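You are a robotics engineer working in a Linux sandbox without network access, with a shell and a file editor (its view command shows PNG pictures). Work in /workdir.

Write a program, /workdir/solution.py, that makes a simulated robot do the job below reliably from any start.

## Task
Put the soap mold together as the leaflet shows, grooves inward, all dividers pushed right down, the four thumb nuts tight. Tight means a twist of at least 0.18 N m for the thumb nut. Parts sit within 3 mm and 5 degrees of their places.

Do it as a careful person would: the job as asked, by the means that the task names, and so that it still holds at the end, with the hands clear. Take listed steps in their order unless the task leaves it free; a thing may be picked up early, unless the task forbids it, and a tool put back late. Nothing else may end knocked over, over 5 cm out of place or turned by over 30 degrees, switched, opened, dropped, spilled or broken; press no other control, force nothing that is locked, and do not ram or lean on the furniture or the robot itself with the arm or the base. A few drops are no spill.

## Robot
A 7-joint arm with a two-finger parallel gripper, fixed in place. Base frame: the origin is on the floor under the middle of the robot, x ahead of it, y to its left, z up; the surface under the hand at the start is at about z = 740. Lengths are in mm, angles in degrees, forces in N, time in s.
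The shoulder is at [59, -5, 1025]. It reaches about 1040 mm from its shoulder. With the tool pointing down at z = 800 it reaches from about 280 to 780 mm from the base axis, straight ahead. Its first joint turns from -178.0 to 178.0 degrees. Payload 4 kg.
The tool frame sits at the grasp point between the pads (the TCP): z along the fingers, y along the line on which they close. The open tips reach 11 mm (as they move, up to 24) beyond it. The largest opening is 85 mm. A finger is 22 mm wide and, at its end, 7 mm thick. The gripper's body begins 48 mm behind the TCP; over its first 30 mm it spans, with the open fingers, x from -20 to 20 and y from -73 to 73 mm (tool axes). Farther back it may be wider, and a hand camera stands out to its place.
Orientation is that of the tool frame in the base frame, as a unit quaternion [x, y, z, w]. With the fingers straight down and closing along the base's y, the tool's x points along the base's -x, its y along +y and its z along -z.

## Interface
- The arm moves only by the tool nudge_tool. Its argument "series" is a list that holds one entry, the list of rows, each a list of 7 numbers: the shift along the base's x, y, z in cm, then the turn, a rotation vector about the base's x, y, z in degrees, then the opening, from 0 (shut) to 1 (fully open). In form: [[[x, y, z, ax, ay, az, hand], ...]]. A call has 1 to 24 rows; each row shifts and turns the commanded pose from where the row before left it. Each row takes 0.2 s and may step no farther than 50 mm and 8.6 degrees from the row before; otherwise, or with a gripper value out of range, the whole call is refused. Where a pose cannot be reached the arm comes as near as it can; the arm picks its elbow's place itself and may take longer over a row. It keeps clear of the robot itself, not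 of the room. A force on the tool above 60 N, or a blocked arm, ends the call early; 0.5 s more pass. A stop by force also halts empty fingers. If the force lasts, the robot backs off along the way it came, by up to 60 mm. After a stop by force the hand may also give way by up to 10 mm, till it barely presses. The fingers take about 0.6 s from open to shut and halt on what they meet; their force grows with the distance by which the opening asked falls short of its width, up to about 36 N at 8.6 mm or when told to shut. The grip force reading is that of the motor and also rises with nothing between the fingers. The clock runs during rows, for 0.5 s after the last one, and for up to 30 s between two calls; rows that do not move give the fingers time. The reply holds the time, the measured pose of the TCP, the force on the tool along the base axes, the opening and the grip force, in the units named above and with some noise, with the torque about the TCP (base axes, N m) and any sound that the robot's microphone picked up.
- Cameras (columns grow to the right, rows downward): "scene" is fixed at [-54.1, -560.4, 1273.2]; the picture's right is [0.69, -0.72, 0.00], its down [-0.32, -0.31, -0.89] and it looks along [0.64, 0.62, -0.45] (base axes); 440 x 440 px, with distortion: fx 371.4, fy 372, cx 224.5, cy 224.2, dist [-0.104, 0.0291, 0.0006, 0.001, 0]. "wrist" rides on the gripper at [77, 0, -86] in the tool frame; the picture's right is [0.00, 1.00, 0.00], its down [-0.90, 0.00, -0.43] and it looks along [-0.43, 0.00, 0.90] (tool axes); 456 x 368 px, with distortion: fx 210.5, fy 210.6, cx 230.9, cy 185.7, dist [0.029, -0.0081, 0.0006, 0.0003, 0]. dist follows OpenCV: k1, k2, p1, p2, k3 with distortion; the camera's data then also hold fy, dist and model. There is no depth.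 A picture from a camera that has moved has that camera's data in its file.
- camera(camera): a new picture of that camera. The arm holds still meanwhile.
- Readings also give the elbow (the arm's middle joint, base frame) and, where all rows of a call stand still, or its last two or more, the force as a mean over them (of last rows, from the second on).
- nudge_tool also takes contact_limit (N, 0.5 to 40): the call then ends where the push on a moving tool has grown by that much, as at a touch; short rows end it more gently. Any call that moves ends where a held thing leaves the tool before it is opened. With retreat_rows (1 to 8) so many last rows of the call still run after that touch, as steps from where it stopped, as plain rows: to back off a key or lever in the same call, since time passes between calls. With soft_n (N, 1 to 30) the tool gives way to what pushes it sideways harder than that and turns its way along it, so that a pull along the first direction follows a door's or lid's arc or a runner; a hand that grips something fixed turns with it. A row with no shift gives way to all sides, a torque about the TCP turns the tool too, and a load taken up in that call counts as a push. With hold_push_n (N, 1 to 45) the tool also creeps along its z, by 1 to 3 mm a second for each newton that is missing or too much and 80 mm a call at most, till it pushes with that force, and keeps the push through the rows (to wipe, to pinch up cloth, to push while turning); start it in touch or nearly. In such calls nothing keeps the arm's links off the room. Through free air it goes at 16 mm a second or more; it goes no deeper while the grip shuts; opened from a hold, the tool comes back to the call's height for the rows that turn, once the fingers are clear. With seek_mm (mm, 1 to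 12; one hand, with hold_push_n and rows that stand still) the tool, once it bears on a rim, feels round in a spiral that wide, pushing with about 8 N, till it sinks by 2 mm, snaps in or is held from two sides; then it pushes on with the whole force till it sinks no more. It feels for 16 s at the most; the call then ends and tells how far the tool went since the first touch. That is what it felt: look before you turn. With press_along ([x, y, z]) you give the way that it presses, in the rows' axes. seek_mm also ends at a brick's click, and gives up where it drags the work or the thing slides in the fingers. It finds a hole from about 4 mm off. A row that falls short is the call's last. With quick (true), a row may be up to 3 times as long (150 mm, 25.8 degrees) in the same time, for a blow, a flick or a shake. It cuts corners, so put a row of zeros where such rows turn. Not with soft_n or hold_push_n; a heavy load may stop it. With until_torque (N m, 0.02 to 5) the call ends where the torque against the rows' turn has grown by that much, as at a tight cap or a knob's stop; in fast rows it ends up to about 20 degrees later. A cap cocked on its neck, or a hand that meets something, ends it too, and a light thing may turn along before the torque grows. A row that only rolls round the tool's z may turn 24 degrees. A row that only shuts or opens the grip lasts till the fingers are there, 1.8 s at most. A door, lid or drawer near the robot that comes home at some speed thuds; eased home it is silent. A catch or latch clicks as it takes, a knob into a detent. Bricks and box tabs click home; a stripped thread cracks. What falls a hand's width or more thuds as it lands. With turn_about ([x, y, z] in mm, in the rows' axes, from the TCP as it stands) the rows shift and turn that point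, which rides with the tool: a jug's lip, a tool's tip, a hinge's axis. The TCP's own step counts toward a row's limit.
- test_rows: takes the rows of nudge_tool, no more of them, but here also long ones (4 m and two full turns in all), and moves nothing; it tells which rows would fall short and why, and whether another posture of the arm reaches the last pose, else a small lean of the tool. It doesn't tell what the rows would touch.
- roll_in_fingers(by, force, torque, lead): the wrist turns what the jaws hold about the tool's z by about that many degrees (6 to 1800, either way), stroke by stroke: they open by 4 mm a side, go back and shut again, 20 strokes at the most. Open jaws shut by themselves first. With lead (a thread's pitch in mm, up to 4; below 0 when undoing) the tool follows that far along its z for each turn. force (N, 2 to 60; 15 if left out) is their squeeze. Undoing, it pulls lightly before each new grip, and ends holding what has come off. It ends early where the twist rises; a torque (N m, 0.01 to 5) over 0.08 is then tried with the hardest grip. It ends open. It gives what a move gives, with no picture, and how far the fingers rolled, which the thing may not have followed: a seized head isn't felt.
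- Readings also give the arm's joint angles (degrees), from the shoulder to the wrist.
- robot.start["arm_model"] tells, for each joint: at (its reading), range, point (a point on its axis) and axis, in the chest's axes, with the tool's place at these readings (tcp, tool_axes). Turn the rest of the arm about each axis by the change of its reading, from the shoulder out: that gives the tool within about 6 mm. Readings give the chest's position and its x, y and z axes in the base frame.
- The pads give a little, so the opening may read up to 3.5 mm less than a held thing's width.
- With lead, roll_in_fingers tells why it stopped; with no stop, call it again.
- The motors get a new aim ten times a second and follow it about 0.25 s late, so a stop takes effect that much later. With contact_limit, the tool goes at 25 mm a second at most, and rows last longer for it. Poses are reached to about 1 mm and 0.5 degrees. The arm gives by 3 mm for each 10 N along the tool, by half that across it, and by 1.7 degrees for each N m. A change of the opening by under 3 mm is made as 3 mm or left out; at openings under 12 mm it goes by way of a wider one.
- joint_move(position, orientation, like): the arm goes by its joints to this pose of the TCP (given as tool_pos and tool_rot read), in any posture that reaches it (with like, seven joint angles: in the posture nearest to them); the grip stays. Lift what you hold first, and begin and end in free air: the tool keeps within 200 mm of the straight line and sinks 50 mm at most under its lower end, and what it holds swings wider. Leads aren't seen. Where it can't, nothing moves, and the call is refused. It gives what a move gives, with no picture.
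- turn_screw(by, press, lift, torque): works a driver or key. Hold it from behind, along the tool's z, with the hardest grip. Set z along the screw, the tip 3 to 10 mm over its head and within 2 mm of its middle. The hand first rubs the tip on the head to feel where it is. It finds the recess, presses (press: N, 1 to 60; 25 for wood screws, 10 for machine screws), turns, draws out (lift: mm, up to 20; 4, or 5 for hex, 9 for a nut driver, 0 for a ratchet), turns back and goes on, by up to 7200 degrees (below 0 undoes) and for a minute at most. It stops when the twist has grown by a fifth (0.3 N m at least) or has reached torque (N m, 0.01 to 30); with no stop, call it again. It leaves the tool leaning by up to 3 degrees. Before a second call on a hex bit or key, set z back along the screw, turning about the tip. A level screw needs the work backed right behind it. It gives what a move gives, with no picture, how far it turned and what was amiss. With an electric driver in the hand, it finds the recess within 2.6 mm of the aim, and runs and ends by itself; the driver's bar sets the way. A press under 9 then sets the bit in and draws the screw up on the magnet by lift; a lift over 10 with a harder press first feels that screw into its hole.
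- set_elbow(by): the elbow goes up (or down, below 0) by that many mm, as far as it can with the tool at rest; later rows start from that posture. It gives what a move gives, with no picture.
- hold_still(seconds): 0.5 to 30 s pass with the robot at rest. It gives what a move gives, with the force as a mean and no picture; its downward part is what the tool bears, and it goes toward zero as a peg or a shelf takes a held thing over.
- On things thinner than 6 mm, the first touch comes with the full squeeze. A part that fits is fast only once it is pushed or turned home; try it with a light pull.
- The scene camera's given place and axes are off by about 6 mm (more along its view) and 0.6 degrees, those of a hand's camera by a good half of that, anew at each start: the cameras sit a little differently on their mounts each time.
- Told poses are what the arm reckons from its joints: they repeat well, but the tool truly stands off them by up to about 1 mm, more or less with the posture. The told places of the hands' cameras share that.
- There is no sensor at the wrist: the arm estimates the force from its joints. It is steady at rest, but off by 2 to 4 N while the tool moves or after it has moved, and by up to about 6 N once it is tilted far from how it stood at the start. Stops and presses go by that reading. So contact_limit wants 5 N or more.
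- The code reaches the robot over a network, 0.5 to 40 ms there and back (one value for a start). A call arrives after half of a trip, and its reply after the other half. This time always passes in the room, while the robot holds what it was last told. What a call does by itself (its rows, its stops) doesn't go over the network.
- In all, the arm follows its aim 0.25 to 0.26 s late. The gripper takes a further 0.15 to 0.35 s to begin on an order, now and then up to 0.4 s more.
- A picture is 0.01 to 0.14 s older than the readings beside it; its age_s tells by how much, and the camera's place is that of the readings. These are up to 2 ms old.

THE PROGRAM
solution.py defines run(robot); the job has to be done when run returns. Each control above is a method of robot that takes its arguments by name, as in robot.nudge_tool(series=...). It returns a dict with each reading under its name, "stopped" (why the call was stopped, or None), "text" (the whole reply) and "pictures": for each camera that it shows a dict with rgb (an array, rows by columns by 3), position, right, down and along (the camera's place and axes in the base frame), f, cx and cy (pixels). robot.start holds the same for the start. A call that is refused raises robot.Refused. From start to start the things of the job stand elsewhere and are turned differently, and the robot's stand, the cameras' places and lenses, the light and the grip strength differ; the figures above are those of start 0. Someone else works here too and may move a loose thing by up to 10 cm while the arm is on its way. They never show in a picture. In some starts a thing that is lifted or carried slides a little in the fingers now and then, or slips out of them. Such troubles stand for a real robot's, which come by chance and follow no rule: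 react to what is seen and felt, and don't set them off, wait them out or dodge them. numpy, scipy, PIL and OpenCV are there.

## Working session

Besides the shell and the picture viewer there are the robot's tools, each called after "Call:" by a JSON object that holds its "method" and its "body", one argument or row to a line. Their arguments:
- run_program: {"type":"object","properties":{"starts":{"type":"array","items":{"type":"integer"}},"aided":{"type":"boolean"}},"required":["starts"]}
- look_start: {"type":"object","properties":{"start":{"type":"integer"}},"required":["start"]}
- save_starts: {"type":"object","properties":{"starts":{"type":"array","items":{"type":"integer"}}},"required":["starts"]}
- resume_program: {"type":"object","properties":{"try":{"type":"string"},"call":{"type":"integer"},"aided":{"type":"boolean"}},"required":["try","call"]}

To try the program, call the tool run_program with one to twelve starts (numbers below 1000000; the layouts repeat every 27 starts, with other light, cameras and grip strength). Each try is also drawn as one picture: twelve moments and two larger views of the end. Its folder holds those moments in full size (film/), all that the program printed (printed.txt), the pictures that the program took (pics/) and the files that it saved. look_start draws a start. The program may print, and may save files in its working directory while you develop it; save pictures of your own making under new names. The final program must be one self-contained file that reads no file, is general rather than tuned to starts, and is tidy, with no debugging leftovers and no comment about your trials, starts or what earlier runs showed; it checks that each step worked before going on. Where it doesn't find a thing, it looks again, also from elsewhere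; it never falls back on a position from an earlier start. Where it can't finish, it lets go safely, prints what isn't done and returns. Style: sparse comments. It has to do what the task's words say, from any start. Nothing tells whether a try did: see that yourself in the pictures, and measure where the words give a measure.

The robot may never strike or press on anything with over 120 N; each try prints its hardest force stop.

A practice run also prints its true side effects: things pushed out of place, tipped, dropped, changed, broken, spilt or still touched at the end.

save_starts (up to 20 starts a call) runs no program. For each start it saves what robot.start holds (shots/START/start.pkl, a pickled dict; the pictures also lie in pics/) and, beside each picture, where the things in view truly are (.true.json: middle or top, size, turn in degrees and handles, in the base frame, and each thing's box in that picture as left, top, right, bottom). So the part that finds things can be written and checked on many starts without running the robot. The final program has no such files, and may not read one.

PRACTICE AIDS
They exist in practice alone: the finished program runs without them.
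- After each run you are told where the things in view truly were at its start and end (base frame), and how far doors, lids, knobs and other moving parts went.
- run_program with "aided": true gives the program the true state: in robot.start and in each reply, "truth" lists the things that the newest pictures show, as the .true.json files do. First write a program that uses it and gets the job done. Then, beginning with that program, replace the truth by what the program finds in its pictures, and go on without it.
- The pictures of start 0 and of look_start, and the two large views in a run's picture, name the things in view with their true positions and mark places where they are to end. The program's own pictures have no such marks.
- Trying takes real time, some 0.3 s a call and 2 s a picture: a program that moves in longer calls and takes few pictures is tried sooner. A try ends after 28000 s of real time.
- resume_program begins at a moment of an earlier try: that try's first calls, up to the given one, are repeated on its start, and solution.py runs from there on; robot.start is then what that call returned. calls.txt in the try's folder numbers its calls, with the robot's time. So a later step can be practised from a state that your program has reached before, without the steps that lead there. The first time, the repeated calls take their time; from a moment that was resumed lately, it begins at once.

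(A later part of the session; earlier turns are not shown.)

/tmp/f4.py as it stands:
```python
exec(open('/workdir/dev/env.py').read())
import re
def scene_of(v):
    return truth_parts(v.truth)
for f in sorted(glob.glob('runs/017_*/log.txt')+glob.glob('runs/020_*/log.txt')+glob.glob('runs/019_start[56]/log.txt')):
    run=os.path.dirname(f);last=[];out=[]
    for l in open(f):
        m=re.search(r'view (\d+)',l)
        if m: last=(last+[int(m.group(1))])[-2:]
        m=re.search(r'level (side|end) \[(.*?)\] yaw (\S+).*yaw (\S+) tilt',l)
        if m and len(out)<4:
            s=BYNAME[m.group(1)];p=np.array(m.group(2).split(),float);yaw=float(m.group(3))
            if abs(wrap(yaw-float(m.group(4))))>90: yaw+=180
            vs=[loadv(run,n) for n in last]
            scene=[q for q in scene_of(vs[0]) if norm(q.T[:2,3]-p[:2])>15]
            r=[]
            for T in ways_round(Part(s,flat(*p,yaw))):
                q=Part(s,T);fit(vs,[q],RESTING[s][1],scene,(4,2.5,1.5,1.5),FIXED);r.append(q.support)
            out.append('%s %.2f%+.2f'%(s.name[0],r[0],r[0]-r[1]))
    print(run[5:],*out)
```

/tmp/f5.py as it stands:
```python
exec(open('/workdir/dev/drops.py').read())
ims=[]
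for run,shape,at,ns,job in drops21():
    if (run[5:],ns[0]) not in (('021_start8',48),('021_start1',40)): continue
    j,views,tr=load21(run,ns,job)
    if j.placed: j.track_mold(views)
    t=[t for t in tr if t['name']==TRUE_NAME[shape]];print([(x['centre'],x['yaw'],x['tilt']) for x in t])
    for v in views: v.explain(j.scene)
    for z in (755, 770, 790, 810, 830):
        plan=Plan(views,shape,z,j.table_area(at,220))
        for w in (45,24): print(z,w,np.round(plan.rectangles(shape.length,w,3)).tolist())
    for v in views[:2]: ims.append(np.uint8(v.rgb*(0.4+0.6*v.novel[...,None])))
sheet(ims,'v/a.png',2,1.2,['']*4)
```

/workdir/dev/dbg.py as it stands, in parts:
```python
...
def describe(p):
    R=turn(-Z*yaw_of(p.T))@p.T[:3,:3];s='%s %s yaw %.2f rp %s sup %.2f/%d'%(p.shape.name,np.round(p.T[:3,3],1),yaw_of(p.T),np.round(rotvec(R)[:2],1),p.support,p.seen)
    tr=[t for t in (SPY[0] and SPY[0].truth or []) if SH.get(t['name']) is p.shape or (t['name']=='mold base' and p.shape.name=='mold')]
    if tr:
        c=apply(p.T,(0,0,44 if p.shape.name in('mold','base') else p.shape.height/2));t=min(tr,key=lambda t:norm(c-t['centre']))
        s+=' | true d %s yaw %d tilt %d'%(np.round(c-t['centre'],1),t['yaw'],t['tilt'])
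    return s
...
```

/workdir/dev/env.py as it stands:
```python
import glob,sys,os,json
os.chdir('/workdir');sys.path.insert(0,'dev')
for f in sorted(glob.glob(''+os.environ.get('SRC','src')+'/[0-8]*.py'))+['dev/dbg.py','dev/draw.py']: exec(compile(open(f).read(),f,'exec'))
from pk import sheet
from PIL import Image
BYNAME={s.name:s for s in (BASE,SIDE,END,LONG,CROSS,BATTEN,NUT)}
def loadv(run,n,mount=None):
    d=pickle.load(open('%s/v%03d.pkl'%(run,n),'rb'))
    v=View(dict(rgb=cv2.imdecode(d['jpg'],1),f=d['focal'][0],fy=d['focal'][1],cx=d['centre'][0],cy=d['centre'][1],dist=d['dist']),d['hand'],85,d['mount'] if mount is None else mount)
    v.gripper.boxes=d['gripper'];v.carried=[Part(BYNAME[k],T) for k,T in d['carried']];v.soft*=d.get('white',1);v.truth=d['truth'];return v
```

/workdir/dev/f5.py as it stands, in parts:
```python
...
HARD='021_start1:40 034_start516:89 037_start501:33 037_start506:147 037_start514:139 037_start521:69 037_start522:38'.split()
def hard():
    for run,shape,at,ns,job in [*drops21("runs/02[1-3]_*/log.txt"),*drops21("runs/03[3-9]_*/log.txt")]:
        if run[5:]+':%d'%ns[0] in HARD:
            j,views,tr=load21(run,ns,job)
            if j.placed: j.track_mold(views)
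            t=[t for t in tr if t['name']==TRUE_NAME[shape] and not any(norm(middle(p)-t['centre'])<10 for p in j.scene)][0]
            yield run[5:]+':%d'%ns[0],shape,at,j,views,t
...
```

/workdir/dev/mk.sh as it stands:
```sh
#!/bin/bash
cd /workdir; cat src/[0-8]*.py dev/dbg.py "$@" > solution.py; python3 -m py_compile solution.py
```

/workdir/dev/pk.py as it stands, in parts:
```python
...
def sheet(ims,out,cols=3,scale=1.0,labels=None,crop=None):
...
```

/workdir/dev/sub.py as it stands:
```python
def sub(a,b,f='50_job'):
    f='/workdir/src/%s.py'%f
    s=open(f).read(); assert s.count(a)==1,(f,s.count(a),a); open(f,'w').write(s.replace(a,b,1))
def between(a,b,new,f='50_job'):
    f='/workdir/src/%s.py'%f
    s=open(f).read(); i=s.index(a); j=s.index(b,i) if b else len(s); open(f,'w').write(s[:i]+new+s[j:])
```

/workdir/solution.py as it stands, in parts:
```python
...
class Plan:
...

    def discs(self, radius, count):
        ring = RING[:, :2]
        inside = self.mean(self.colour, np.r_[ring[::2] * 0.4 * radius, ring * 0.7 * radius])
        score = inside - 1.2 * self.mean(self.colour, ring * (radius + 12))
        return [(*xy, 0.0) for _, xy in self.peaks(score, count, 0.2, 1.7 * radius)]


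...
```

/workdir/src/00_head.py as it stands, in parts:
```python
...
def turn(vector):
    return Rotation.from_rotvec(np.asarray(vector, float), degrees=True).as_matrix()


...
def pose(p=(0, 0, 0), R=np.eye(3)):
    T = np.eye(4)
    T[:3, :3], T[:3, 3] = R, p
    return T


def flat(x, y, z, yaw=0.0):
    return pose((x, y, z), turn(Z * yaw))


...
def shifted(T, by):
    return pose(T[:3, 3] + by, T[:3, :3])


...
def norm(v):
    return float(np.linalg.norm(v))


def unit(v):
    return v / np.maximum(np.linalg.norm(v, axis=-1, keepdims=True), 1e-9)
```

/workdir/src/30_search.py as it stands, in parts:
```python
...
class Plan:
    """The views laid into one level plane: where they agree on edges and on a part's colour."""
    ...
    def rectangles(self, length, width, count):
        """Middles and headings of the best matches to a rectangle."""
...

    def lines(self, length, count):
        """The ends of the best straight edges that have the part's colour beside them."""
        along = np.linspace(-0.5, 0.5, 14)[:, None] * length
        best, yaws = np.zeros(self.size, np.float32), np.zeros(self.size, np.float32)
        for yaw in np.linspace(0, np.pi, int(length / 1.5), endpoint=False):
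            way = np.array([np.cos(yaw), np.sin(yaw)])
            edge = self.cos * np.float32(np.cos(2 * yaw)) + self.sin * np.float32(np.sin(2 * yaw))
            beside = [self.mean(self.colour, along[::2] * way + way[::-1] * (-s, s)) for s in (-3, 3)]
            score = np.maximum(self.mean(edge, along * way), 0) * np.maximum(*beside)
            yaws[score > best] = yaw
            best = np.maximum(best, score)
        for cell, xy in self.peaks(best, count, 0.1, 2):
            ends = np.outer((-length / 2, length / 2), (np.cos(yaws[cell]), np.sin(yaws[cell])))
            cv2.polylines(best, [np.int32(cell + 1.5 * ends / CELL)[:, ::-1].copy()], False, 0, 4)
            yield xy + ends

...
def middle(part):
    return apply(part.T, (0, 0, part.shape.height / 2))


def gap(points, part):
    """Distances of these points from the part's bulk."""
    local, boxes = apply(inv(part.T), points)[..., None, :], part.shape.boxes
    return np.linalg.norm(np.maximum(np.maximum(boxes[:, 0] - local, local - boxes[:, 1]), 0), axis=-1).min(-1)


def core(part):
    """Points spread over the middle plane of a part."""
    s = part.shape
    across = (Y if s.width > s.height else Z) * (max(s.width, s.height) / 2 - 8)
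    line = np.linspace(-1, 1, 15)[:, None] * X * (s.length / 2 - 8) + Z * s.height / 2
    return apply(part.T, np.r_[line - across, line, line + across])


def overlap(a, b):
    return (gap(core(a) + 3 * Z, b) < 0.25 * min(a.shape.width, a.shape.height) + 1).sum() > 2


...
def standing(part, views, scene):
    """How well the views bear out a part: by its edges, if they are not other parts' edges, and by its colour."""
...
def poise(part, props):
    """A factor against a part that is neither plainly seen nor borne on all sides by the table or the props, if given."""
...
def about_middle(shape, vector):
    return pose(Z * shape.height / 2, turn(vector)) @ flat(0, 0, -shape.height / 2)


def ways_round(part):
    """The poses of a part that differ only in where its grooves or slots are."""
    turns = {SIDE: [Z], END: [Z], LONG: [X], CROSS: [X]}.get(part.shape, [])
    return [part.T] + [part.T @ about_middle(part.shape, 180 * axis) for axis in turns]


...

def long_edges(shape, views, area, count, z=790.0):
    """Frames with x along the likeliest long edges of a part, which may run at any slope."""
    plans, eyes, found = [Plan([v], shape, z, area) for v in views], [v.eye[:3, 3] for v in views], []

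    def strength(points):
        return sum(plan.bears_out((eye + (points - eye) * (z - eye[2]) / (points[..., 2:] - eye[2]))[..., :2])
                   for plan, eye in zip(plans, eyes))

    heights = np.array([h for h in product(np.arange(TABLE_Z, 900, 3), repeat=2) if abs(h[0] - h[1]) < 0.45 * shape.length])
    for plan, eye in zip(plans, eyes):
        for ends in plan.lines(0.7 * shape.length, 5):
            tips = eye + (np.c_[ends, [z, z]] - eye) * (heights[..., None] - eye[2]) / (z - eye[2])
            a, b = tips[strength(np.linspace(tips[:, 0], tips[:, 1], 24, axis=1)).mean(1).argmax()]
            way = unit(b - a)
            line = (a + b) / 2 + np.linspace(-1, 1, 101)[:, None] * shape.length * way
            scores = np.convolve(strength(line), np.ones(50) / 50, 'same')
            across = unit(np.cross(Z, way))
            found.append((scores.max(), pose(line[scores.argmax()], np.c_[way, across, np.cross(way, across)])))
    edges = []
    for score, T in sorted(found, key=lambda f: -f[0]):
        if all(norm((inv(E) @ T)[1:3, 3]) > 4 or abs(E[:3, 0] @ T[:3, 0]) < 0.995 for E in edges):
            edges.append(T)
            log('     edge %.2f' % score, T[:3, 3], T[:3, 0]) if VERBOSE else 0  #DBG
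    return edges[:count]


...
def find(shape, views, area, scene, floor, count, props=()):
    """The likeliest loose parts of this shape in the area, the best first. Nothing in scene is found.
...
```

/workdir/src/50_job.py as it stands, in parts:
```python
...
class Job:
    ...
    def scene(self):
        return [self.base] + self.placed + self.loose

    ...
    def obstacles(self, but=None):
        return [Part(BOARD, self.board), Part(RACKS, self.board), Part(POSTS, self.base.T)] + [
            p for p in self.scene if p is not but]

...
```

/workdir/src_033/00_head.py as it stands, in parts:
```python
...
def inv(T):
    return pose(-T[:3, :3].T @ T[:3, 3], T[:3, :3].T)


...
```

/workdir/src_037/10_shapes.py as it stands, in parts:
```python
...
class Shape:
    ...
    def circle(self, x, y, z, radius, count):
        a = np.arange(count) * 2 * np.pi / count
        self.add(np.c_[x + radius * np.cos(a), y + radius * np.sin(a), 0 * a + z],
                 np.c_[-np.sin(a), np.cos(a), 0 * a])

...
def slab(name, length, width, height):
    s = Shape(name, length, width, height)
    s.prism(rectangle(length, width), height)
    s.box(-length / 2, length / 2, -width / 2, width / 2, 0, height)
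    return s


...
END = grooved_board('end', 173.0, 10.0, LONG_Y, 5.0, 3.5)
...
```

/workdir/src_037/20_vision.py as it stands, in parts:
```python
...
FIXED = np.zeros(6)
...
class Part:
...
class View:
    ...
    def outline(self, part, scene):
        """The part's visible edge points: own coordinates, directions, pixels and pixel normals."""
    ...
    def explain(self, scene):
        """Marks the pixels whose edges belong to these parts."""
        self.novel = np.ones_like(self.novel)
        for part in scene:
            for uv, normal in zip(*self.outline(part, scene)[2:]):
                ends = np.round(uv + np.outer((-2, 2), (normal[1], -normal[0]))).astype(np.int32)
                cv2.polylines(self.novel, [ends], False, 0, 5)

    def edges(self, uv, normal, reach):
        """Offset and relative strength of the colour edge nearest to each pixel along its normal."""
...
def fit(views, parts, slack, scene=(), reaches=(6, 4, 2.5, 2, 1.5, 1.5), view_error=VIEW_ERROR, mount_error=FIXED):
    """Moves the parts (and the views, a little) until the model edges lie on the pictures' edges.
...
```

```bash
cd /workdir && python3 - <<'E'
exec(open('dev/sub.py').read())
between('def find_fallen(shape','def find(shape','''def guesses_fallen(shape, views, area):
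    """Poses to try for a fallen part: from its outline at several levels, and from single edges."""
    size = (0, shape.width, shape.height)
    for z in (755, 770, 790, 810, 830, 855) if 'A' in os.environ['M'] else ():
        plan = Plan(views, shape, z, area)
        for rolls in ((90, 50, -50), (20, -20), (0,)):
            for x, y, yaw in plan.rectangles(shape.length, np.abs(turn(X * rolls[0])[1]) @ size, 3):
                for roll, pitch in product(rolls, (0, -10, 10, -20, 20) if z > 760 else (0,)):
                    T = flat(x, y, z - 0.4 * np.abs(turn(X * roll)[2]) @ size - shape.height / 2, yaw)
                    yield T @ about_middle(shape, Y * pitch) @ about_middle(shape, X * roll)
    for edge, roll, side in product(long_edges(shape, views, area, 10), range(0, 360, 24), (-1, 1)) if 'B' in os.environ['M'] else ():
        yield edge @ pose(R=turn(X * roll)) @ flat(0, side * shape.width / 2, 0)


def find_fallen(shape, views, area, scene, props):
    """The likeliest part of this shape in the area, in whatever way it has come to lie; may be none."""
    plain = slab(shape.name, shape.length, shape.width, shape.height)

    def fitted(model, T, slack=(10, 10, 10, 20, 8, 8), reaches=(9, 6, 4, 2.5, 1.5)):
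        part = Part(model, T)
        fit(views, [part], slack, scene, reaches, FIXED)
        part.merit, part.slack = standing(part, views, scene) * poise(part, props), slack
        return part

    def leaders(parts, count):
        kept = []
        for part in sorted(parts, key=lambda p: -p.merit):
            if len(kept) < count and all(gap(core(part), p).max() > 3 for p in kept):
                kept.append(part)
        for p in kept[:6 * VERBOSE]: log('     try', describe(p), '%.2f' % p.merit, poise(p, props))  #DBG
        return kept

    tries = [fitted(plain, T) for T in guesses_fallen(shape, views, area)]
    for count in (5, 3):
        for part in leaders(tries, count):
            level = unit(inv(part.T)[:3, :3] @ np.cross(Z, part.T[:3, 0]))
            for s in (-1, 1):
                tries += [fitted(plain, T) for T in [part.T @ flat(s * 20, 0, 0), shifted(part.T, s * 12 * Z)] + [
                    part.T @ about_middle(shape, s * vector) for vector in (20 * X, 8 * level, 16 * level)]]
    starts = [T for p in leaders(tries, 3) for T in ways_round(Part(shape, p.T @ about_middle(shape, 180 * X * (p.T[2, 2] < 0))))]
    best = max((fitted(shape, T @ flat(x, 0, 0), (10, 5, 5, 6, 4, 4), (6, 4, 2.5, 1.5, 1.5))
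                for T in starts for x in (0, -14, 14, -28, 28)), key=lambda p: p.merit, default=None)
    log('    fallen', best and describe(best), best and '%.2f' % best.merit)  #DBG
    return [best] if best and best.merit > 0.45 else []


''','30_search')
E
H="021_start1:40 034_start516:89 037_start501:33 037_start506:147 037_start514:139 037_start521:69 037_start522:38"
for M in A B; do (M=$M OMP_NUM_THREADS=1 python3 dev/f4.py 0 1 $H > /tmp/h$M.txt 2>&1 &) ; done; sleep 5; while pgrep -f f4.py >/dev/null; do sleep 3; done; tail -n 8 /tmp/h[AB].txt | cut -c1-150
```

```text
==> /tmp/hA.txt <==
021_start1 40 side OK  e 1.4 tilt 30/30 yaw -51/-51 sup 0.93/962 m 0.81 t 55
034_start516 89 cross BAD e 15.6 tilt 16/17 yaw 179/-1 sup 0.63/337 m 0.55 t 37
037_start501 33 side BAD e 4.6 tilt 17/17 yaw 79/79 sup 0.70/976 m 0.68 t 77
037_start506 147 batte OK  e 1.7 tilt 39/38 yaw 24/126 sup 0.82/694 m 0.82 t 61
037_start514 139 batte OK  e 3.5 tilt 32/32 yaw 37/-53 sup 0.69/706 m 0.69 t 60
037_start521 69 end NONE [([617.0, 235.0, 800.0], 28.0, 56)]
037_start522 38 end OK  e 1.0 tilt 18/18 yaw 1/1 sup 0.81/597 m 0.81 t 48

==> /tmp/hB.txt <==
021_start1 40 side OK  e 1.4 tilt 30/30 yaw -51/-51 sup 0.93/962 m 0.81 t 43
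034_start516 89 cross OK  e 1.1 tilt 16/17 yaw 179/-1 sup 0.79/322 m 0.61 t 43
037_start501 33 side OK  e 3.8 tilt 17/17 yaw 79/79 sup 0.71/984 m 0.69 t 60
037_start506 147 batte OK  e 1.7 tilt 39/38 yaw 24/126 sup 0.82/694 m 0.82 t 52
037_start514 139 batte OK  e 3.5 tilt 32/32 yaw 37/-53 sup 0.69/706 m 0.69 t 45
037_start521 69 end NONE [([617.0, 235.0, 800.0], 28.0, 56)]
037_start522 38 end OK  e 1.0 tilt 18/18 yaw 1/1 sup 0.81/597 m 0.81 t 40
```

```bash
cd /workdir && cat > dev/f6.py <<'E'
import sys
sys.argv.append('x')
exec(open('/workdir/dev/f5.py').read())
HARD[:]=['037_start521:69']
for name,shape,at,j,views,t in hard():
    for v in views: v.explain(j.scene)
    c=np.array(t['centre'],float);best=[]
    for yaw in (0,7,14,21):
        for pitch in (10,20,30):
            for roll in (-70,-50,-30,30,50,70):
                T=flat(*(c-Z*shape.height/2),yaw)@about_middle(shape,Y*pitch)@about_middle(shape,X*roll)
                p=Part(slab(shape.name,shape.length,shape.width,shape.height),T);fit(views,[p],(10,10,10,20,8,8),j.scene,(9,6,4,2.5,1.5),FIXED)
                if norm(middle(p)-c)<8: p.merit=standing(p,views,j.scene);best.append(p)
    best.sort(key=lambda p:-p.support)
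    for p in best[:3]: print(describe(p),middle(p),'merit %.2f poise %.1f'%(p.merit,poise(p,j.obstacles())),[overlap(p,q) for q in j.scene[:4]])
    print(t,[describe(q) for q in j.loose if q.shape is END])
    p=best[0];ims=[]
    for v in views:
        im=v.rgb.astype(np.uint8).copy()
        for uv in v.outline(p,j.scene)[2]: cv2.circle(im,tuple(np.round(uv).astype(int).tolist()),1,(0,255,0),-1)
        ims.append(im)
    sheet(ims,'/workdir/v/a.png',4,0.9,['']*4)
E
python3 dev/f6.py
```

```text
end [605.3 248.5 787.9] yaw 26.56 rp [51.3 21.7] sup 0.59/584 [618.1  235.09 800.61] merit 0.58 poise 1.0 [np.False_, np.False_, np.False_, np.False_]
end [608.  247.4 788.3] yaw 17.30 rp [47.7 24.5] sup 0.37/518 [619.24 233.29 801.69] merit 0.00 poise 1.0 [np.False_, np.False_, np.False_, np.False_]
end [616.  217.  785.6] yaw 6.96 rp [-60.8  19.4] sup 0.37/276 [617.53 237.07 795.56] merit 0.00 poise 1.0 [np.True_, np.False_, np.False_, np.False_]
{'name': 'mold end', 'centre': [617.0, 235.0, 800.0], 'size': [173.0, 10.0, 45.0], 'yaw': 28.0, 'tilt': 56, 'foot_top_z': [748.0, 852.0]} []
```

View /workdir/v/a.png

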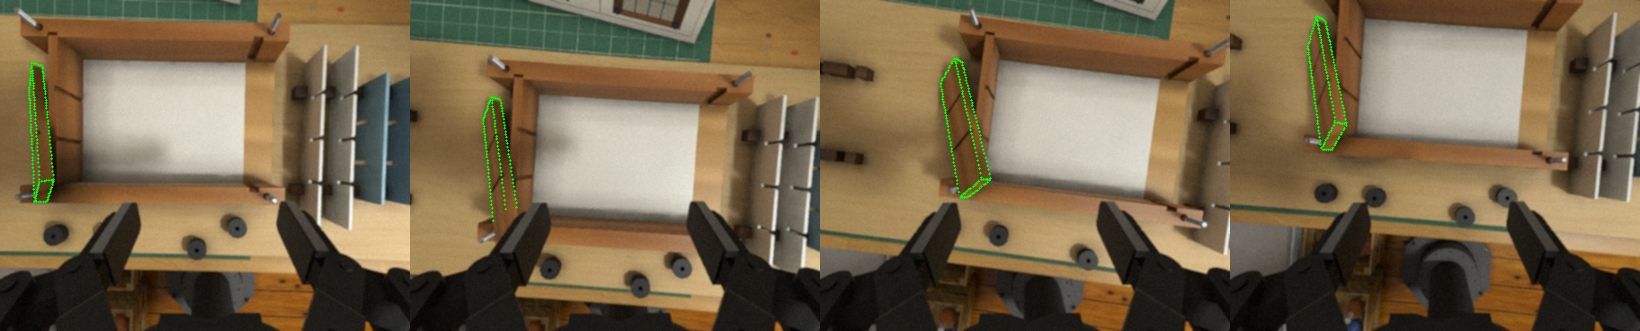

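```bash
cd /workdir && rm -rf /tmp/srcAB && cp -r src /tmp/srcAB && cp -r src src_AB
for M in A B; do (SRC=/tmp/srcAB M=$M OMP_NUM_THREADS=1 setsid nohup nice -n 15 python3 dev/f4.py 0 1 > /tmp/r$M.txt 2>&1 &) ; done
python3 - <<'E'
exec(open('dev/sub.py').read())
between('    def lines(self, length, count):','    def discs(self','','30_search')
between('def long_edges(','def find_fallen(shape','''def fallen_guesses(shape, views, area):
    """Poses to try for a fallen part, from its outline at several levels."""
    size = (0, shape.width, shape.height)
    for z in (755, 770, 790, 810, 830, 855):
        plan = Plan(views, shape, z, area)
        for rolls in ((90, 50, -50), (20, -20), (0,)):
            for x, y, yaw in plan.rectangles(shape.length, np.abs(turn(X * rolls[0])[1]) @ size, 3):
                for roll, pitch in product(rolls, (0, -10, 10, -20, 20) if z > 760 else (0,)):
                    T = flat(x, y, z - 0.4 * np.abs(turn(X * roll)[2]) @ size - shape.height / 2, yaw)
                    yield T @ about_middle(shape, Y * pitch) @ about_middle(shape, X * roll)


''','30_search')
sub('guesses_fallen(','fallen_guesses(','30_search')
E
dev/mk.sh && grep -c environ solution.py
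```

```text
0
```

Call:
{"method": "run_program", "body": {
  "starts": [545,551,555,556,562,566,552,560,561,540],
  "aided": true
}}

```text
start 545: the program ran to its end; ended at 1991 s after 981 calls; force stops 0; side effects: none; picture: runs/038_start545/film.png
truly, at the start (base frame, mm): mold base middle [600.0, 96.0, 793.0], turned -90.0 degrees; grooved side middle [565.0, 296.0, 771.0], turned 180.0 degrees; mold end middle [565.0, 406.0, 771.0], turned 180.0 degrees; long divider middle [565.0, -104.0, 771.0], turned 0.0 degrees; clamp batten middle [587.0, 569.0, 750.0], turned 80.0 degrees; grooved side middle [642.0, 348.0, 771.0], turned 5.0 degrees; mold end middle [565.0, 451.0, 771.0], turned 0.0 degrees; long divider middle [565.0, -142.0, 771.0], turned 0.0 degrees; clamp batten middle [496.0, -333.0, 754.0], turned -84.0 degrees; cross divider middle [565.0, -180.0, 771.0], turned 0.0 degrees; cross divider middle [565.0, -218.0, 771.0], turned 0.0 degrees; cross divider middle [565.0, -256.0, 771.0], turned 0.0 degrees; thumb nut middle [438.0, 250.0, 756.0], turned -143.0 degrees; thumb nut middle [379.0, 178.0, 747.0], turned -30.0 degrees; thumb nut middle [386.0, 52.0, 752.0], turned -116.0 degrees; thumb nut middle [385.0, 1.0, 750.0], turned 166.0 degrees
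truly, at the end (base frame, mm): mold base middle [603.0, 97.0, 793.0], turned -90.0 degrees; grooved side middle [512.0, 97.0, 789.0], turned -90.0 degrees; mold end middle [604.0, 212.0, 789.0], turned -179.0 degrees; long divider middle [633.0, 98.0, 789.0], turned 90.0 degrees; clamp batten middle [604.0, 227.0, 817.0], turned 90.0 degrees; grooved side middle [696.0, 98.0, 789.0], turned 90.0 degrees; mold end middle [605.0, -17.0, 789.0], turned 1.0 degrees; long divider middle [577.0, 97.0, 789.0], turned 90.0 degrees; clamp batten middle [603.0, -33.0, 817.0], turned -90.0 degrees; cross divider middle [605.0, 97.0, 789.0], turned 0.0 degrees; cross divider middle [604.0, 154.0, 789.0], turned 0.0 degrees; cross divider middle [605.0, 42.0, 789.0], turned 0.0 degrees; thumb nut middle [511.0, 226.0, 829.0], turned -165.0 degrees; thumb nut middle [695.0, 226.0, 829.0], turned -49.0 degrees; thumb nut middle [511.0, -32.0, 829.0], turned -161.0 degrees; thumb nut middle [695.0, -32.0, 829.0], turned 157.0 degrees
The mold is assembled and its four nuts are tight.

start 551: the program ran to its end; ended at 2078 s after 1006 calls; force stops 0; side effects: none; picture: runs/038_start551/film.png
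truly, at the start (base frame, mm): mold base middle [711.0, 103.0, 793.0], turned -89.0 degrees; grooved side middle [672.0, 302.0, 771.0], turned -179.0 degrees; mold end middle [670.0, 412.0, 771.0], turned -179.0 degrees; long divider middle [679.0, -98.0, 771.0], turned 1.0 degrees; clamp batten middle [633.0, 517.0, 754.0], turned -91.0 degrees; grooved side middle [671.0, 357.0, 771.0], turned 1.0 degrees; mold end middle [670.0, 457.0, 771.0], turned 1.0 degrees; long divider middle [680.0, -136.0, 771.0], turned 1.0 degrees; clamp batten middle [654.0, -394.0, 751.0], turned -27.0 degrees; cross divider middle [680.0, -174.0, 771.0], turned 1.0 degrees; cross divider middle [681.0, -212.0, 771.0], turned 1.0 degrees; cross divider middle [682.0, -250.0, 771.0], turned 1.0 degrees; thumb nut middle [518.0, 197.0, 756.0], turned 110.0 degrees; thumb nut middle [550.0, 135.0, 756.0], turned -89.0 degrees; thumb nut middle [482.0, 97.0, 747.0], turned 158.0 degrees; thumb nut middle [537.0, 53.0, 756.0], turned -96.0 degrees
truly, at the end (base frame, mm): mold base middle [629.0, 103.0, 793.0], turned -89.0 degrees; grooved side middle [536.0, 102.0, 789.0], turned -89.0 degrees; mold end middle [626.0, 219.0, 789.0], turned -179.0 degrees; long divider middle [656.0, 105.0, 789.0], turned 91.0 degrees; clamp batten middle [626.0, 232.0, 817.0], turned -89.0 degrees; grooved side middle [722.0, 106.0, 789.0], turned 91.0 degrees; mold end middle [631.0, -11.0, 789.0], turned 1.0 degrees; long divider middle [600.0, 104.0, 789.0], turned 91.0 degrees; clamp batten middle [632.0, -26.0, 817.0], turned 91.0 degrees; cross divider middle [628.0, 104.0, 789.0], turned 1.0 degrees; cross divider middle [627.0, 160.0, 789.0], turned 1.0 degrees; cross divider middle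 [629.0, 48.0, 789.0], turned 1.0 degrees; thumb nut middle [535.0, 230.0, 829.0], turned -178.0 degrees; thumb nut middle [719.0, 234.0, 829.0], turned -116.0 degrees; thumb nut middle [540.0, -28.0, 829.0], turned 109.0 degrees; thumb nut middle [724.0, -24.0, 829.0], turned -143.0 degrees
The mold is assembled and its four nuts are tight.

start 555: the program ran to its end; ended at 2636 s after 1220 calls; force stops 0; side effects: none; picture: runs/038_start555/film.png
truly, at the start (base frame, mm): mold base middle [658.0, 50.0, 793.0], turned -90.0 degrees; grooved side middle [590.0, 252.0, 771.0], turned 7.0 degrees; mold end middle [625.0, 360.0, 771.0], turned 180.0 degrees; long divider middle [621.0, -150.0, 771.0], turned 0.0 degrees; clamp batten middle [592.0, 523.0, 750.0], turned 72.0 degrees; grooved side middle [624.0, 305.0, 771.0], turned 0.0 degrees; mold end middle [625.0, 405.0, 771.0], turned 0.0 degrees; long divider middle [621.0, -188.0, 771.0], turned 0.0 degrees; clamp batten middle [526.0, -358.0, 754.0], turned 99.0 degrees; cross divider middle [621.0, -226.0, 771.0], turned 0.0 degrees; cross divider middle [621.0, -264.0, 771.0], turned 0.0 degrees; cross divider middle [620.0, -302.0, 771.0], turned 0.0 degrees; thumb nut middle [431.0, 135.0, 747.0], turned 150.0 degrees; thumb nut middle [475.0, 80.0, 756.0], turned -168.0 degrees; thumb nut middle [523.0, 21.0, 756.0], turned 169.0 degrees; thumb nut middle [487.0, -41.0, 756.0], turned -31.0 degrees
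truly, at the end (base frame, mm): mold base middle [616.0, 121.0, 793.0], turned -96.0 degrees; grooved side middle [524.0, 129.0, 789.0], turned -96.0 degrees; mold end middle [627.0, 234.0, 789.0], turned 174.0 degrees; long divider middle [643.0, 117.0, 789.0], turned 84.0 degrees; clamp batten middle [629.0, 250.0, 817.0], turned 84.0 degrees; grooved side middle [708.0, 110.0, 789.0], turned 84.0 degrees; mold end middle [602.0, 5.0, 789.0], turned -6.0 degrees; long divider middle [587.0, 123.0, 789.0], turned 84.0 degrees; clamp batten middle [603.0, -7.0, 817.0], turned 84.0 degrees; cross divider middle [615.0, 120.0, 789.0], turned -6.0 degrees; cross divider middle [621.0, 175.0, 789.0], turned -6.0 degrees; cross divider middle [608.0, 65.0, 789.0], turned -6.0 degrees; thumb nut middle [538.0, 259.0, 829.0], turned 141.0 degrees; thumb nut middle [721.0, 239.0, 829.0], turned 174.0 degrees; thumb nut middle [694.0, -17.0, 829.0], turned 126.0 degrees; thumb nut middle [511.0, 2.0, 829.0], turned -70.0 degrees
The mold is assembled and its four nuts are tight.

start 556: the program ran to its end; ended at 2063 s after 996 calls; force stops 0; side effects: none; picture: runs/038_start556/film.png
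truly, at the start (base frame, mm): mold base middle [700.0, 96.0, 793.0], turned -90.0 degrees; grooved side middle [665.0, 296.0, 771.0], turned -180.0 degrees; mold end middle [665.0, 406.0, 771.0], turned -180.0 degrees; long divider middle [665.0, -104.0, 771.0], turned 0.0 degrees; clamp batten middle [703.0, 528.0, 754.0], turned 111.0 degrees; grooved side middle [665.0, 351.0, 771.0], turned 0.0 degrees; mold end middle [665.0, 451.0, 771.0], turned 0.0 degrees; long divider middle [665.0, -142.0, 771.0], turned 0.0 degrees; clamp batten middle [721.0, -381.0, 752.0], turned -14.0 degrees; cross divider middle [665.0, -180.0, 771.0], turned 0.0 degrees; cross divider middle [665.0, -218.0, 771.0], turned 0.0 degrees; cross divider middle [665.0, -256.0, 771.0], turned 0.0 degrees; thumb nut middle [570.0, 250.0, 756.0], turned -170.0 degrees; thumb nut middle [567.0, 167.0, 756.0], turned -168.0 degrees; thumb nut middle [553.0, 49.0, 756.0], turned -8.0 degrees; thumb nut middle [485.0, -24.0, 750.0], turned -123.0 degrees
truly, at the end (base frame, mm): mold base middle [632.0, 95.0, 793.0], turned -90.0 degrees; grooved side middle [539.0, 95.0, 789.0], turned -90.0 degrees; mold end middle [629.0, 212.0, 789.0], turned -180.0 degrees; long divider middle [659.0, 96.0, 789.0], turned 91.0 degrees; clamp batten middle [630.0, 225.0, 817.0], turned 90.0 degrees; grooved side middle [724.0, 97.0, 789.0], turned 90.0 degrees; mold end middle [632.0, -19.0, 789.0], turned 0.0 degrees; long divider middle [603.0, 95.0, 789.0], turned 91.0 degrees; clamp batten middle [632.0, -34.0, 817.0], turned 91.0 degrees; cross divider middle [631.0, 95.0, 789.0], turned 0.0 degrees; cross divider middle [630.0, 151.0, 789.0], turned 0.0 degrees; cross divider middle [631.0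, 39.0, 789.0], turned 0.0 degrees; thumb nut middle [539.0, 224.0, 829.0], turned -171.0 degrees; thumb nut middle [723.0, 225.0, 829.0], turned 168.0 degrees; thumb nut middle [541.0, -34.0, 829.0], turned -49.0 degrees; thumb nut middle [725.0, -33.0, 829.0], turned -149.0 degrees
The mold is assembled and its four nuts are tight.

start 562: the program ran to its end; ended at 1855 s after 860 calls; force stops 0; side effects: none; picture: runs/038_start562/film.png
truly, at the start (base frame, mm): mold base middle [600.0, 96.0, 793.0], turned -90.0 degrees; grooved side middle [565.0, 296.0, 771.0], turned 180.0 degrees; mold end middle [565.0, 406.0, 771.0], turned 180.0 degrees; long divider middle [565.0, -104.0, 771.0], turned 0.0 degrees; clamp batten middle [624.0, 573.0, 750.0], turned 73.0 degrees; grooved side middle [565.0, 351.0, 771.0], turned 0.0 degrees; mold end middle [565.0, 451.0, 771.0], turned 0.0 degrees; long divider middle [565.0, -142.0, 771.0], turned 0.0 degrees; clamp batten middle [543.0, -402.0, 745.0], turned 102.0 degrees; cross divider middle [565.0, -180.0, 771.0], turned 0.0 degrees; cross divider middle [565.0, -218.0, 771.0], turned 0.0 degrees; cross divider middle [565.0, -256.0, 771.0], turned 0.0 degrees; thumb nut middle [379.0, 213.0, 753.0], turned -88.0 degrees; thumb nut middle [405.0, 107.0, 756.0], turned -30.0 degrees; thumb nut middle [462.0, 70.0, 756.0], turned 93.0 degrees; thumb nut middle [440.0, 12.0, 756.0], turned -89.0 degrees
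truly, at the end (base frame, mm): mold base middle [600.0, 96.0, 793.0], turned -90.0 degrees; grooved side middle [508.0, 96.0, 789.0], turned -90.0 degrees; mold end middle [599.0, 212.0, 789.0], turned -180.0 degrees; long divider middle [627.0, 96.0, 789.0], turned 90.0 degrees; clamp batten middle [599.0, 225.0, 817.0], turned 90.0 degrees; grooved side middle [693.0, 97.0, 789.0], turned 90.0 degrees; mold end middle [600.0, -19.0, 789.0], turned 0.0 degrees; long divider middle [571.0, 96.0, 789.0], turned 90.0 degrees; clamp batten middle [599.0, -33.0, 817.0], turned 90.0 degrees; cross divider middle [599.0, 96.0, 789.0], turned 1.0 degrees; cross divider middle [599.0, 152.0, 789.0], turned 1.0 degrees; cross divider middle [599.0, 40.0, 789.0], turned 1.0 degrees; thumb nut middle [508.0, 225.0, 829.0], turned 72.0 degrees; thumb nut middle [692.0, 225.0, 829.0], turned -26.0 degrees; thumb nut middle [692.0, -33.0, 829.0], turned 65.0 degrees; thumb nut middle [508.0, -33.0, 829.0], turned -117.0 degrees
The mold is assembled and its four nuts are tight.

start 566: the program ran to its end; ended at 1904 s after 861 calls; force stops 0; side effects: none; picture: runs/038_start566/film.png
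truly, at the start (base frame, mm): mold base middle [661.0, 111.0, 793.0], turned -91.0 degrees; grooved side middle [628.0, 311.0, 771.0], turned 179.0 degrees; mold end middle [629.0, 421.0, 771.0], turned 179.0 degrees; long divider middle [624.0, -89.0, 771.0], turned -1.0 degrees; clamp batten middle [627.0, 573.0, 750.0], turned 79.0 degrees; grooved side middle [628.0, 366.0, 771.0], turned -1.0 degrees; mold end middle [629.0, 466.0, 771.0], turned -1.0 degrees; long divider middle [624.0, -127.0, 771.0], turned -1.0 degrees; clamp batten middle [566.0, -363.0, 745.0], turned -81.0 degrees; cross divider middle [623.0, -165.0, 771.0], turned -1.0 degrees; cross divider middle [623.0, -203.0, 771.0], turned -1.0 degrees; cross divider middle [623.0, -241.0, 771.0], turned -1.0 degrees; thumb nut middle [506.0, 239.0, 756.0], turned -88.0 degrees; thumb nut middle [507.0, 116.0, 756.0], turned -78.0 degrees; thumb nut middle [441.0, 77.0, 747.0], turned -63.0 degrees; thumb nut middle [483.0, -7.0, 756.0], turned -13.0 degrees
truly, at the end (base frame, mm): mold base middle [627.0, 110.0, 793.0], turned -90.0 degrees; grooved side middle [534.0, 110.0, 789.0], turned -90.0 degrees; mold end middle [627.0, 225.0, 789.0], turned -180.0 degrees; long divider middle [654.0, 110.0, 789.0], turned 90.0 degrees; clamp batten middle [627.0, 240.0, 817.0], turned 90.0 degrees; grooved side middle [720.0, 110.0, 789.0], turned 90.0 degrees; mold end middle [625.0, -5.0, 789.0], turned 0.0 degrees; long divider middle [598.0, 110.0, 789.0], turned 89.0 degrees; clamp batten middle [626.0, -19.0, 817.0], turned -90.0 degrees; cross divider middle [626.0, 110.0, 789.0], turned 0.0 degrees; cross divider middle [627.0, 166.0, 789.0], turned 0.0 degrees; cross divider middle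 [625.0, 54.0, 789.0], turned 0.0 degrees; thumb nut middle [536.0, 240.0, 829.0], turned -104.0 degrees; thumb nut middle [535.0, -18.0, 829.0], turned -84.0 degrees; thumb nut middle [720.0, 239.0, 829.0], turned -91.0 degrees; thumb nut middle [719.0, -19.0, 829.0], turned -60.0 degrees
The mold is assembled and its four nuts are tight.

start 552: the program ran to its end; ended at 1833 s after 860 calls; force stops 0; side effects: none; picture: runs/038_start552/film.png
truly, at the start (base frame, mm): mold base middle [558.0, 189.0, 793.0], turned -90.0 degrees; grooved side middle [522.0, 389.0, 771.0], turned -180.0 degrees; mold end middle [522.0, 499.0, 771.0], turned -180.0 degrees; long divider middle [523.0, -11.0, 771.0], turned 0.0 degrees; clamp batten middle [437.0, 640.0, 751.0], turned -93.0 degrees; grooved side middle [522.0, 444.0, 771.0], turned 0.0 degrees; mold end middle [522.0, 544.0, 771.0], turned 0.0 degrees; long divider middle [523.0, -49.0, 771.0], turned 0.0 degrees; clamp batten middle [579.0, -233.0, 754.0], turned 89.0 degrees; cross divider middle [524.0, -87.0, 771.0], turned 0.0 degrees; cross divider middle [524.0, -125.0, 771.0], turned 0.0 degrees; cross divider middle [524.0, -163.0, 771.0], turned 0.0 degrees; thumb nut middle [364.0, 265.0, 756.0], turned -29.0 degrees; thumb nut middle [331.0, 208.0, 747.0], turned -156.0 degrees; thumb nut middle [386.0, 144.0, 756.0], turned 99.0 degrees; thumb nut middle [332.0, 136.0, 747.0], turned -7.0 degrees
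truly, at the end (base frame, mm): mold base middle [555.0, 189.0, 793.0], turned -90.0 degrees; grooved side middle [462.0, 188.0, 789.0], turned -90.0 degrees; mold end middle [554.0, 303.0, 789.0], turned -180.0 degrees; long divider middle [581.0, 187.0, 789.0], turned 90.0 degrees; clamp batten middle [555.0, 319.0, 817.0], turned -90.0 degrees; grooved side middle [647.0, 188.0, 789.0], turned 90.0 degrees; mold end middle [554.0, 72.0, 789.0], turned 0.0 degrees; long divider middle [525.0, 187.0, 789.0], turned 90.0 degrees; clamp batten middle [554.0, 59.0, 817.0], turned 90.0 degrees; cross divider middle [553.0, 187.0, 789.0], turned 0.0 degrees; cross divider middle [553.0, 243.0, 789.0], turned 0.0 degrees; cross divider middle [553.0, 132.0, 789.0], turned 0.0 degrees; thumb nut middle [463.0, 318.0, 829.0], turned -30.0 degrees; thumb nut middle [647.0, 318.0, 829.0], turned -178.0 degrees; thumb nut middle [647.0, 60.0, 829.0], turned 59.0 degrees; thumb nut middle [463.0, 60.0, 829.0], turned -47.0 degrees
The mold is assembled and its four nuts are tight.

start 560: the program ran to its end; ended at 2139 s after 978 calls; force stops 0; side effects: none; picture: runs/038_start560/film.png
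truly, at the start (base frame, mm): mold base middle [700.0, 146.0, 793.0], turned -90.0 degrees; grooved side middle [665.0, 346.0, 771.0], turned 180.0 degrees; mold end middle [665.0, 456.0, 771.0], turned 180.0 degrees; long divider middle [665.0, -54.0, 771.0], turned 0.0 degrees; clamp batten middle [724.0, 619.0, 752.0], turned 147.0 degrees; grooved side middle [665.0, 401.0, 771.0], turned 0.0 degrees; mold end middle [665.0, 501.0, 771.0], turned 0.0 degrees; long divider middle [665.0, -92.0, 771.0], turned 0.0 degrees; clamp batten middle [608.0, -322.0, 752.0], turned 148.0 degrees; cross divider middle [665.0, -130.0, 771.0], turned 0.0 degrees; cross divider middle [665.0, -168.0, 771.0], turned 0.0 degrees; cross divider middle [665.0, -206.0, 771.0], turned 0.0 degrees; thumb nut middle [540.0, 251.0, 756.0], turned -90.0 degrees; thumb nut middle [524.0, 207.0, 756.0], turned 106.0 degrees; thumb nut middle [483.0, 152.0, 749.0], turned -12.0 degrees; thumb nut middle [498.0, 76.0, 756.0], turned -153.0 degrees
truly, at the end (base frame, mm): mold base middle [614.0, 147.0, 793.0], turned -90.0 degrees; grooved side middle [521.0, 148.0, 789.0], turned -90.0 degrees; mold end middle [612.0, 264.0, 789.0], turned -180.0 degrees; long divider middle [640.0, 149.0, 789.0], turned 90.0 degrees; clamp batten middle [612.0, 277.0, 817.0], turned 90.0 degrees; grooved side middle [706.0, 149.0, 789.0], turned 90.0 degrees; mold end middle [613.0, 33.0, 789.0], turned 0.0 degrees; long divider middle [584.0, 148.0, 789.0], turned 90.0 degrees; clamp batten middle [614.0, 18.0, 817.0], turned -90.0 degrees; cross divider middle [612.0, 148.0, 789.0], turned 0.0 degrees; cross divider middle [612.0, 204.0, 789.0], turned 0.0 degrees; cross divider middle [612.0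, 93.0, 789.0], turned 0.0 degrees; thumb nut middle [522.0, 18.0, 829.0], turned -156.0 degrees; thumb nut middle [521.0, 276.0, 829.0], turned 175.0 degrees; thumb nut middle [705.0, 277.0, 829.0], turned -18.0 degrees; thumb nut middle [706.0, 19.0, 829.0], turned 157.0 degrees
The mold is assembled and its four nuts are tight.

start 561: the program ran to its end; ended at 1980 s after 887 calls; force stops 0; side effects: none; picture: runs/038_start561/film.png
truly, at the start (base frame, mm): mold base middle [644.0, 93.0, 793.0], turned -90.0 degrees; grooved side middle [566.0, 299.0, 771.0], turned 6.0 degrees; mold end middle [610.0, 403.0, 771.0], turned 180.0 degrees; long divider middle [608.0, -107.0, 771.0], turned 0.0 degrees; grooved side middle [610.0, 348.0, 771.0], turned 0.0 degrees; mold end middle [610.0, 448.0, 771.0], turned 0.0 degrees; long divider middle [608.0, -145.0, 771.0], turned 0.0 degrees; clamp batten middle [524.0, -324.0, 754.0], turned -108.0 degrees; cross divider middle [608.0, -183.0, 771.0], turned 0.0 degrees; cross divider middle [608.0, -221.0, 771.0], turned 0.0 degrees; cross divider middle [607.0, -259.0, 771.0], turned 0.0 degrees; thumb nut middle [457.0, 219.0, 756.0], turned 117.0 degrees; thumb nut middle [485.0, 169.0, 756.0], turned -31.0 degrees; thumb nut middle [445.0, 81.0, 756.0], turned -79.0 degrees; thumb nut middle [504.0, 58.0, 756.0], turned 176.0 degrees; mold board middle [609.0, 93.0, 751.0], turned -90.0 degrees
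truly, at the end (base frame, mm): mold base middle [631.0, 94.0, 793.0], turned -91.0 degrees; grooved side middle [538.0, 97.0, 789.0], turned -91.0 degrees; mold end middle [633.0, 210.0, 789.0], turned 179.0 degrees; long divider middle [657.0, 94.0, 789.0], turned 89.0 degrees; clamp batten middle [633.0, 223.0, 817.0], turned -91.0 degrees; grooved side middle [723.0, 93.0, 789.0], turned 89.0 degrees; mold end middle [627.0, -20.0, 789.0], turned -1.0 degrees; long divider middle [601.0, 96.0, 789.0], turned 89.0 degrees; clamp batten middle [627.0, -35.0, 817.0], turned -91.0 degrees; cross divider middle [630.0, 95.0, 789.0], turned -2.0 degrees; cross divider middle [631.0, 150.0, 789.0], turned -2.0 degrees; cross divider middle [628.0, 39.0, 789.0], turned -2.0 degrees; thumb nut middle [726.0, 221.0, 829.0], turned 85.0 degrees; thumb nut middle [542.0, 225.0, 829.0], turned -45.0 degrees; thumb nut middle [536.0, -33.0, 829.0], turned -130.0 degrees; thumb nut middle [720.0, -37.0, 829.0], turned 127.0 degrees
truly, parts that move: stock room door turns from 0 (shut) to 100 (open) degrees: 92 at the start, 92 to 92 on the way, 92 at the end
The mold is assembled and its four nuts are tight.

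start 540: the program ran to its end; ended at 1872 s after 888 calls; force stops 0; side effects: none; picture: runs/038_start540/film.png
truly, at the start (base frame, mm): mold base middle [652.0, 142.0, 793.0], turned -89.0 degrees; grooved side middle [614.0, 342.0, 771.0], turned -179.0 degrees; mold end middle [613.0, 452.0, 771.0], turned -179.0 degrees; long divider middle [619.0, -58.0, 771.0], turned 1.0 degrees; clamp batten middle [678.0, 588.0, 753.0], turned -77.0 degrees; grooved side middle [614.0, 397.0, 771.0], turned 1.0 degrees; mold end middle [612.0, 497.0, 771.0], turned 1.0 degrees; long divider middle [620.0, -96.0, 771.0], turned 1.0 degrees; clamp batten middle [556.0, -312.0, 752.0], turned 110.0 degrees; cross divider middle [620.0, -134.0, 771.0], turned 1.0 degrees; cross divider middle [621.0, -172.0, 771.0], turned 1.0 degrees; cross divider middle [621.0, -210.0, 771.0], turned 1.0 degrees; thumb nut middle [503.0, 223.0, 756.0], turned -165.0 degrees; thumb nut middle [517.0, 144.0, 756.0], turned -14.0 degrees; thumb nut middle [475.0, 88.0, 756.0], turned 73.0 degrees; thumb nut middle [493.0, 35.0, 756.0], turned -89.0 degrees
truly, at the end (base frame, mm): mold base middle [616.0, 143.0, 793.0], turned -89.0 degrees; grooved side middle [523.0, 141.0, 789.0], turned -89.0 degrees; mold end middle [613.0, 258.0, 789.0], turned -179.0 degrees; long divider middle [643.0, 143.0, 789.0], turned 91.0 degrees; clamp batten middle [614.0, 271.0, 817.0], turned -89.0 degrees; grooved side middle [708.0, 144.0, 789.0], turned 91.0 degrees; mold end middle [616.0, 27.0, 789.0], turned 1.0 degrees; long divider middle [587.0, 142.0, 789.0], turned 91.0 degrees; clamp batten middle [617.0, 14.0, 817.0], turned 91.0 degrees; cross divider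 middle [614.0, 143.0, 789.0], turned 1.0 degrees; cross divider middle [614.0, 199.0, 789.0], turned 1.0 degrees; cross divider middle [615.0, 87.0, 789.0], turned 1.0 degrees; thumb nut middle [522.0, 270.0, 829.0], turned -180.0 degrees; thumb nut middle [706.0, 273.0, 829.0], turned -50.0 degrees; thumb nut middle [709.0, 15.0, 829.0], turned 14.0 degrees; thumb nut middle [525.0, 12.0, 829.0], turned -139.0 degrees
The mold is assembled and its four nuts are tight.
```

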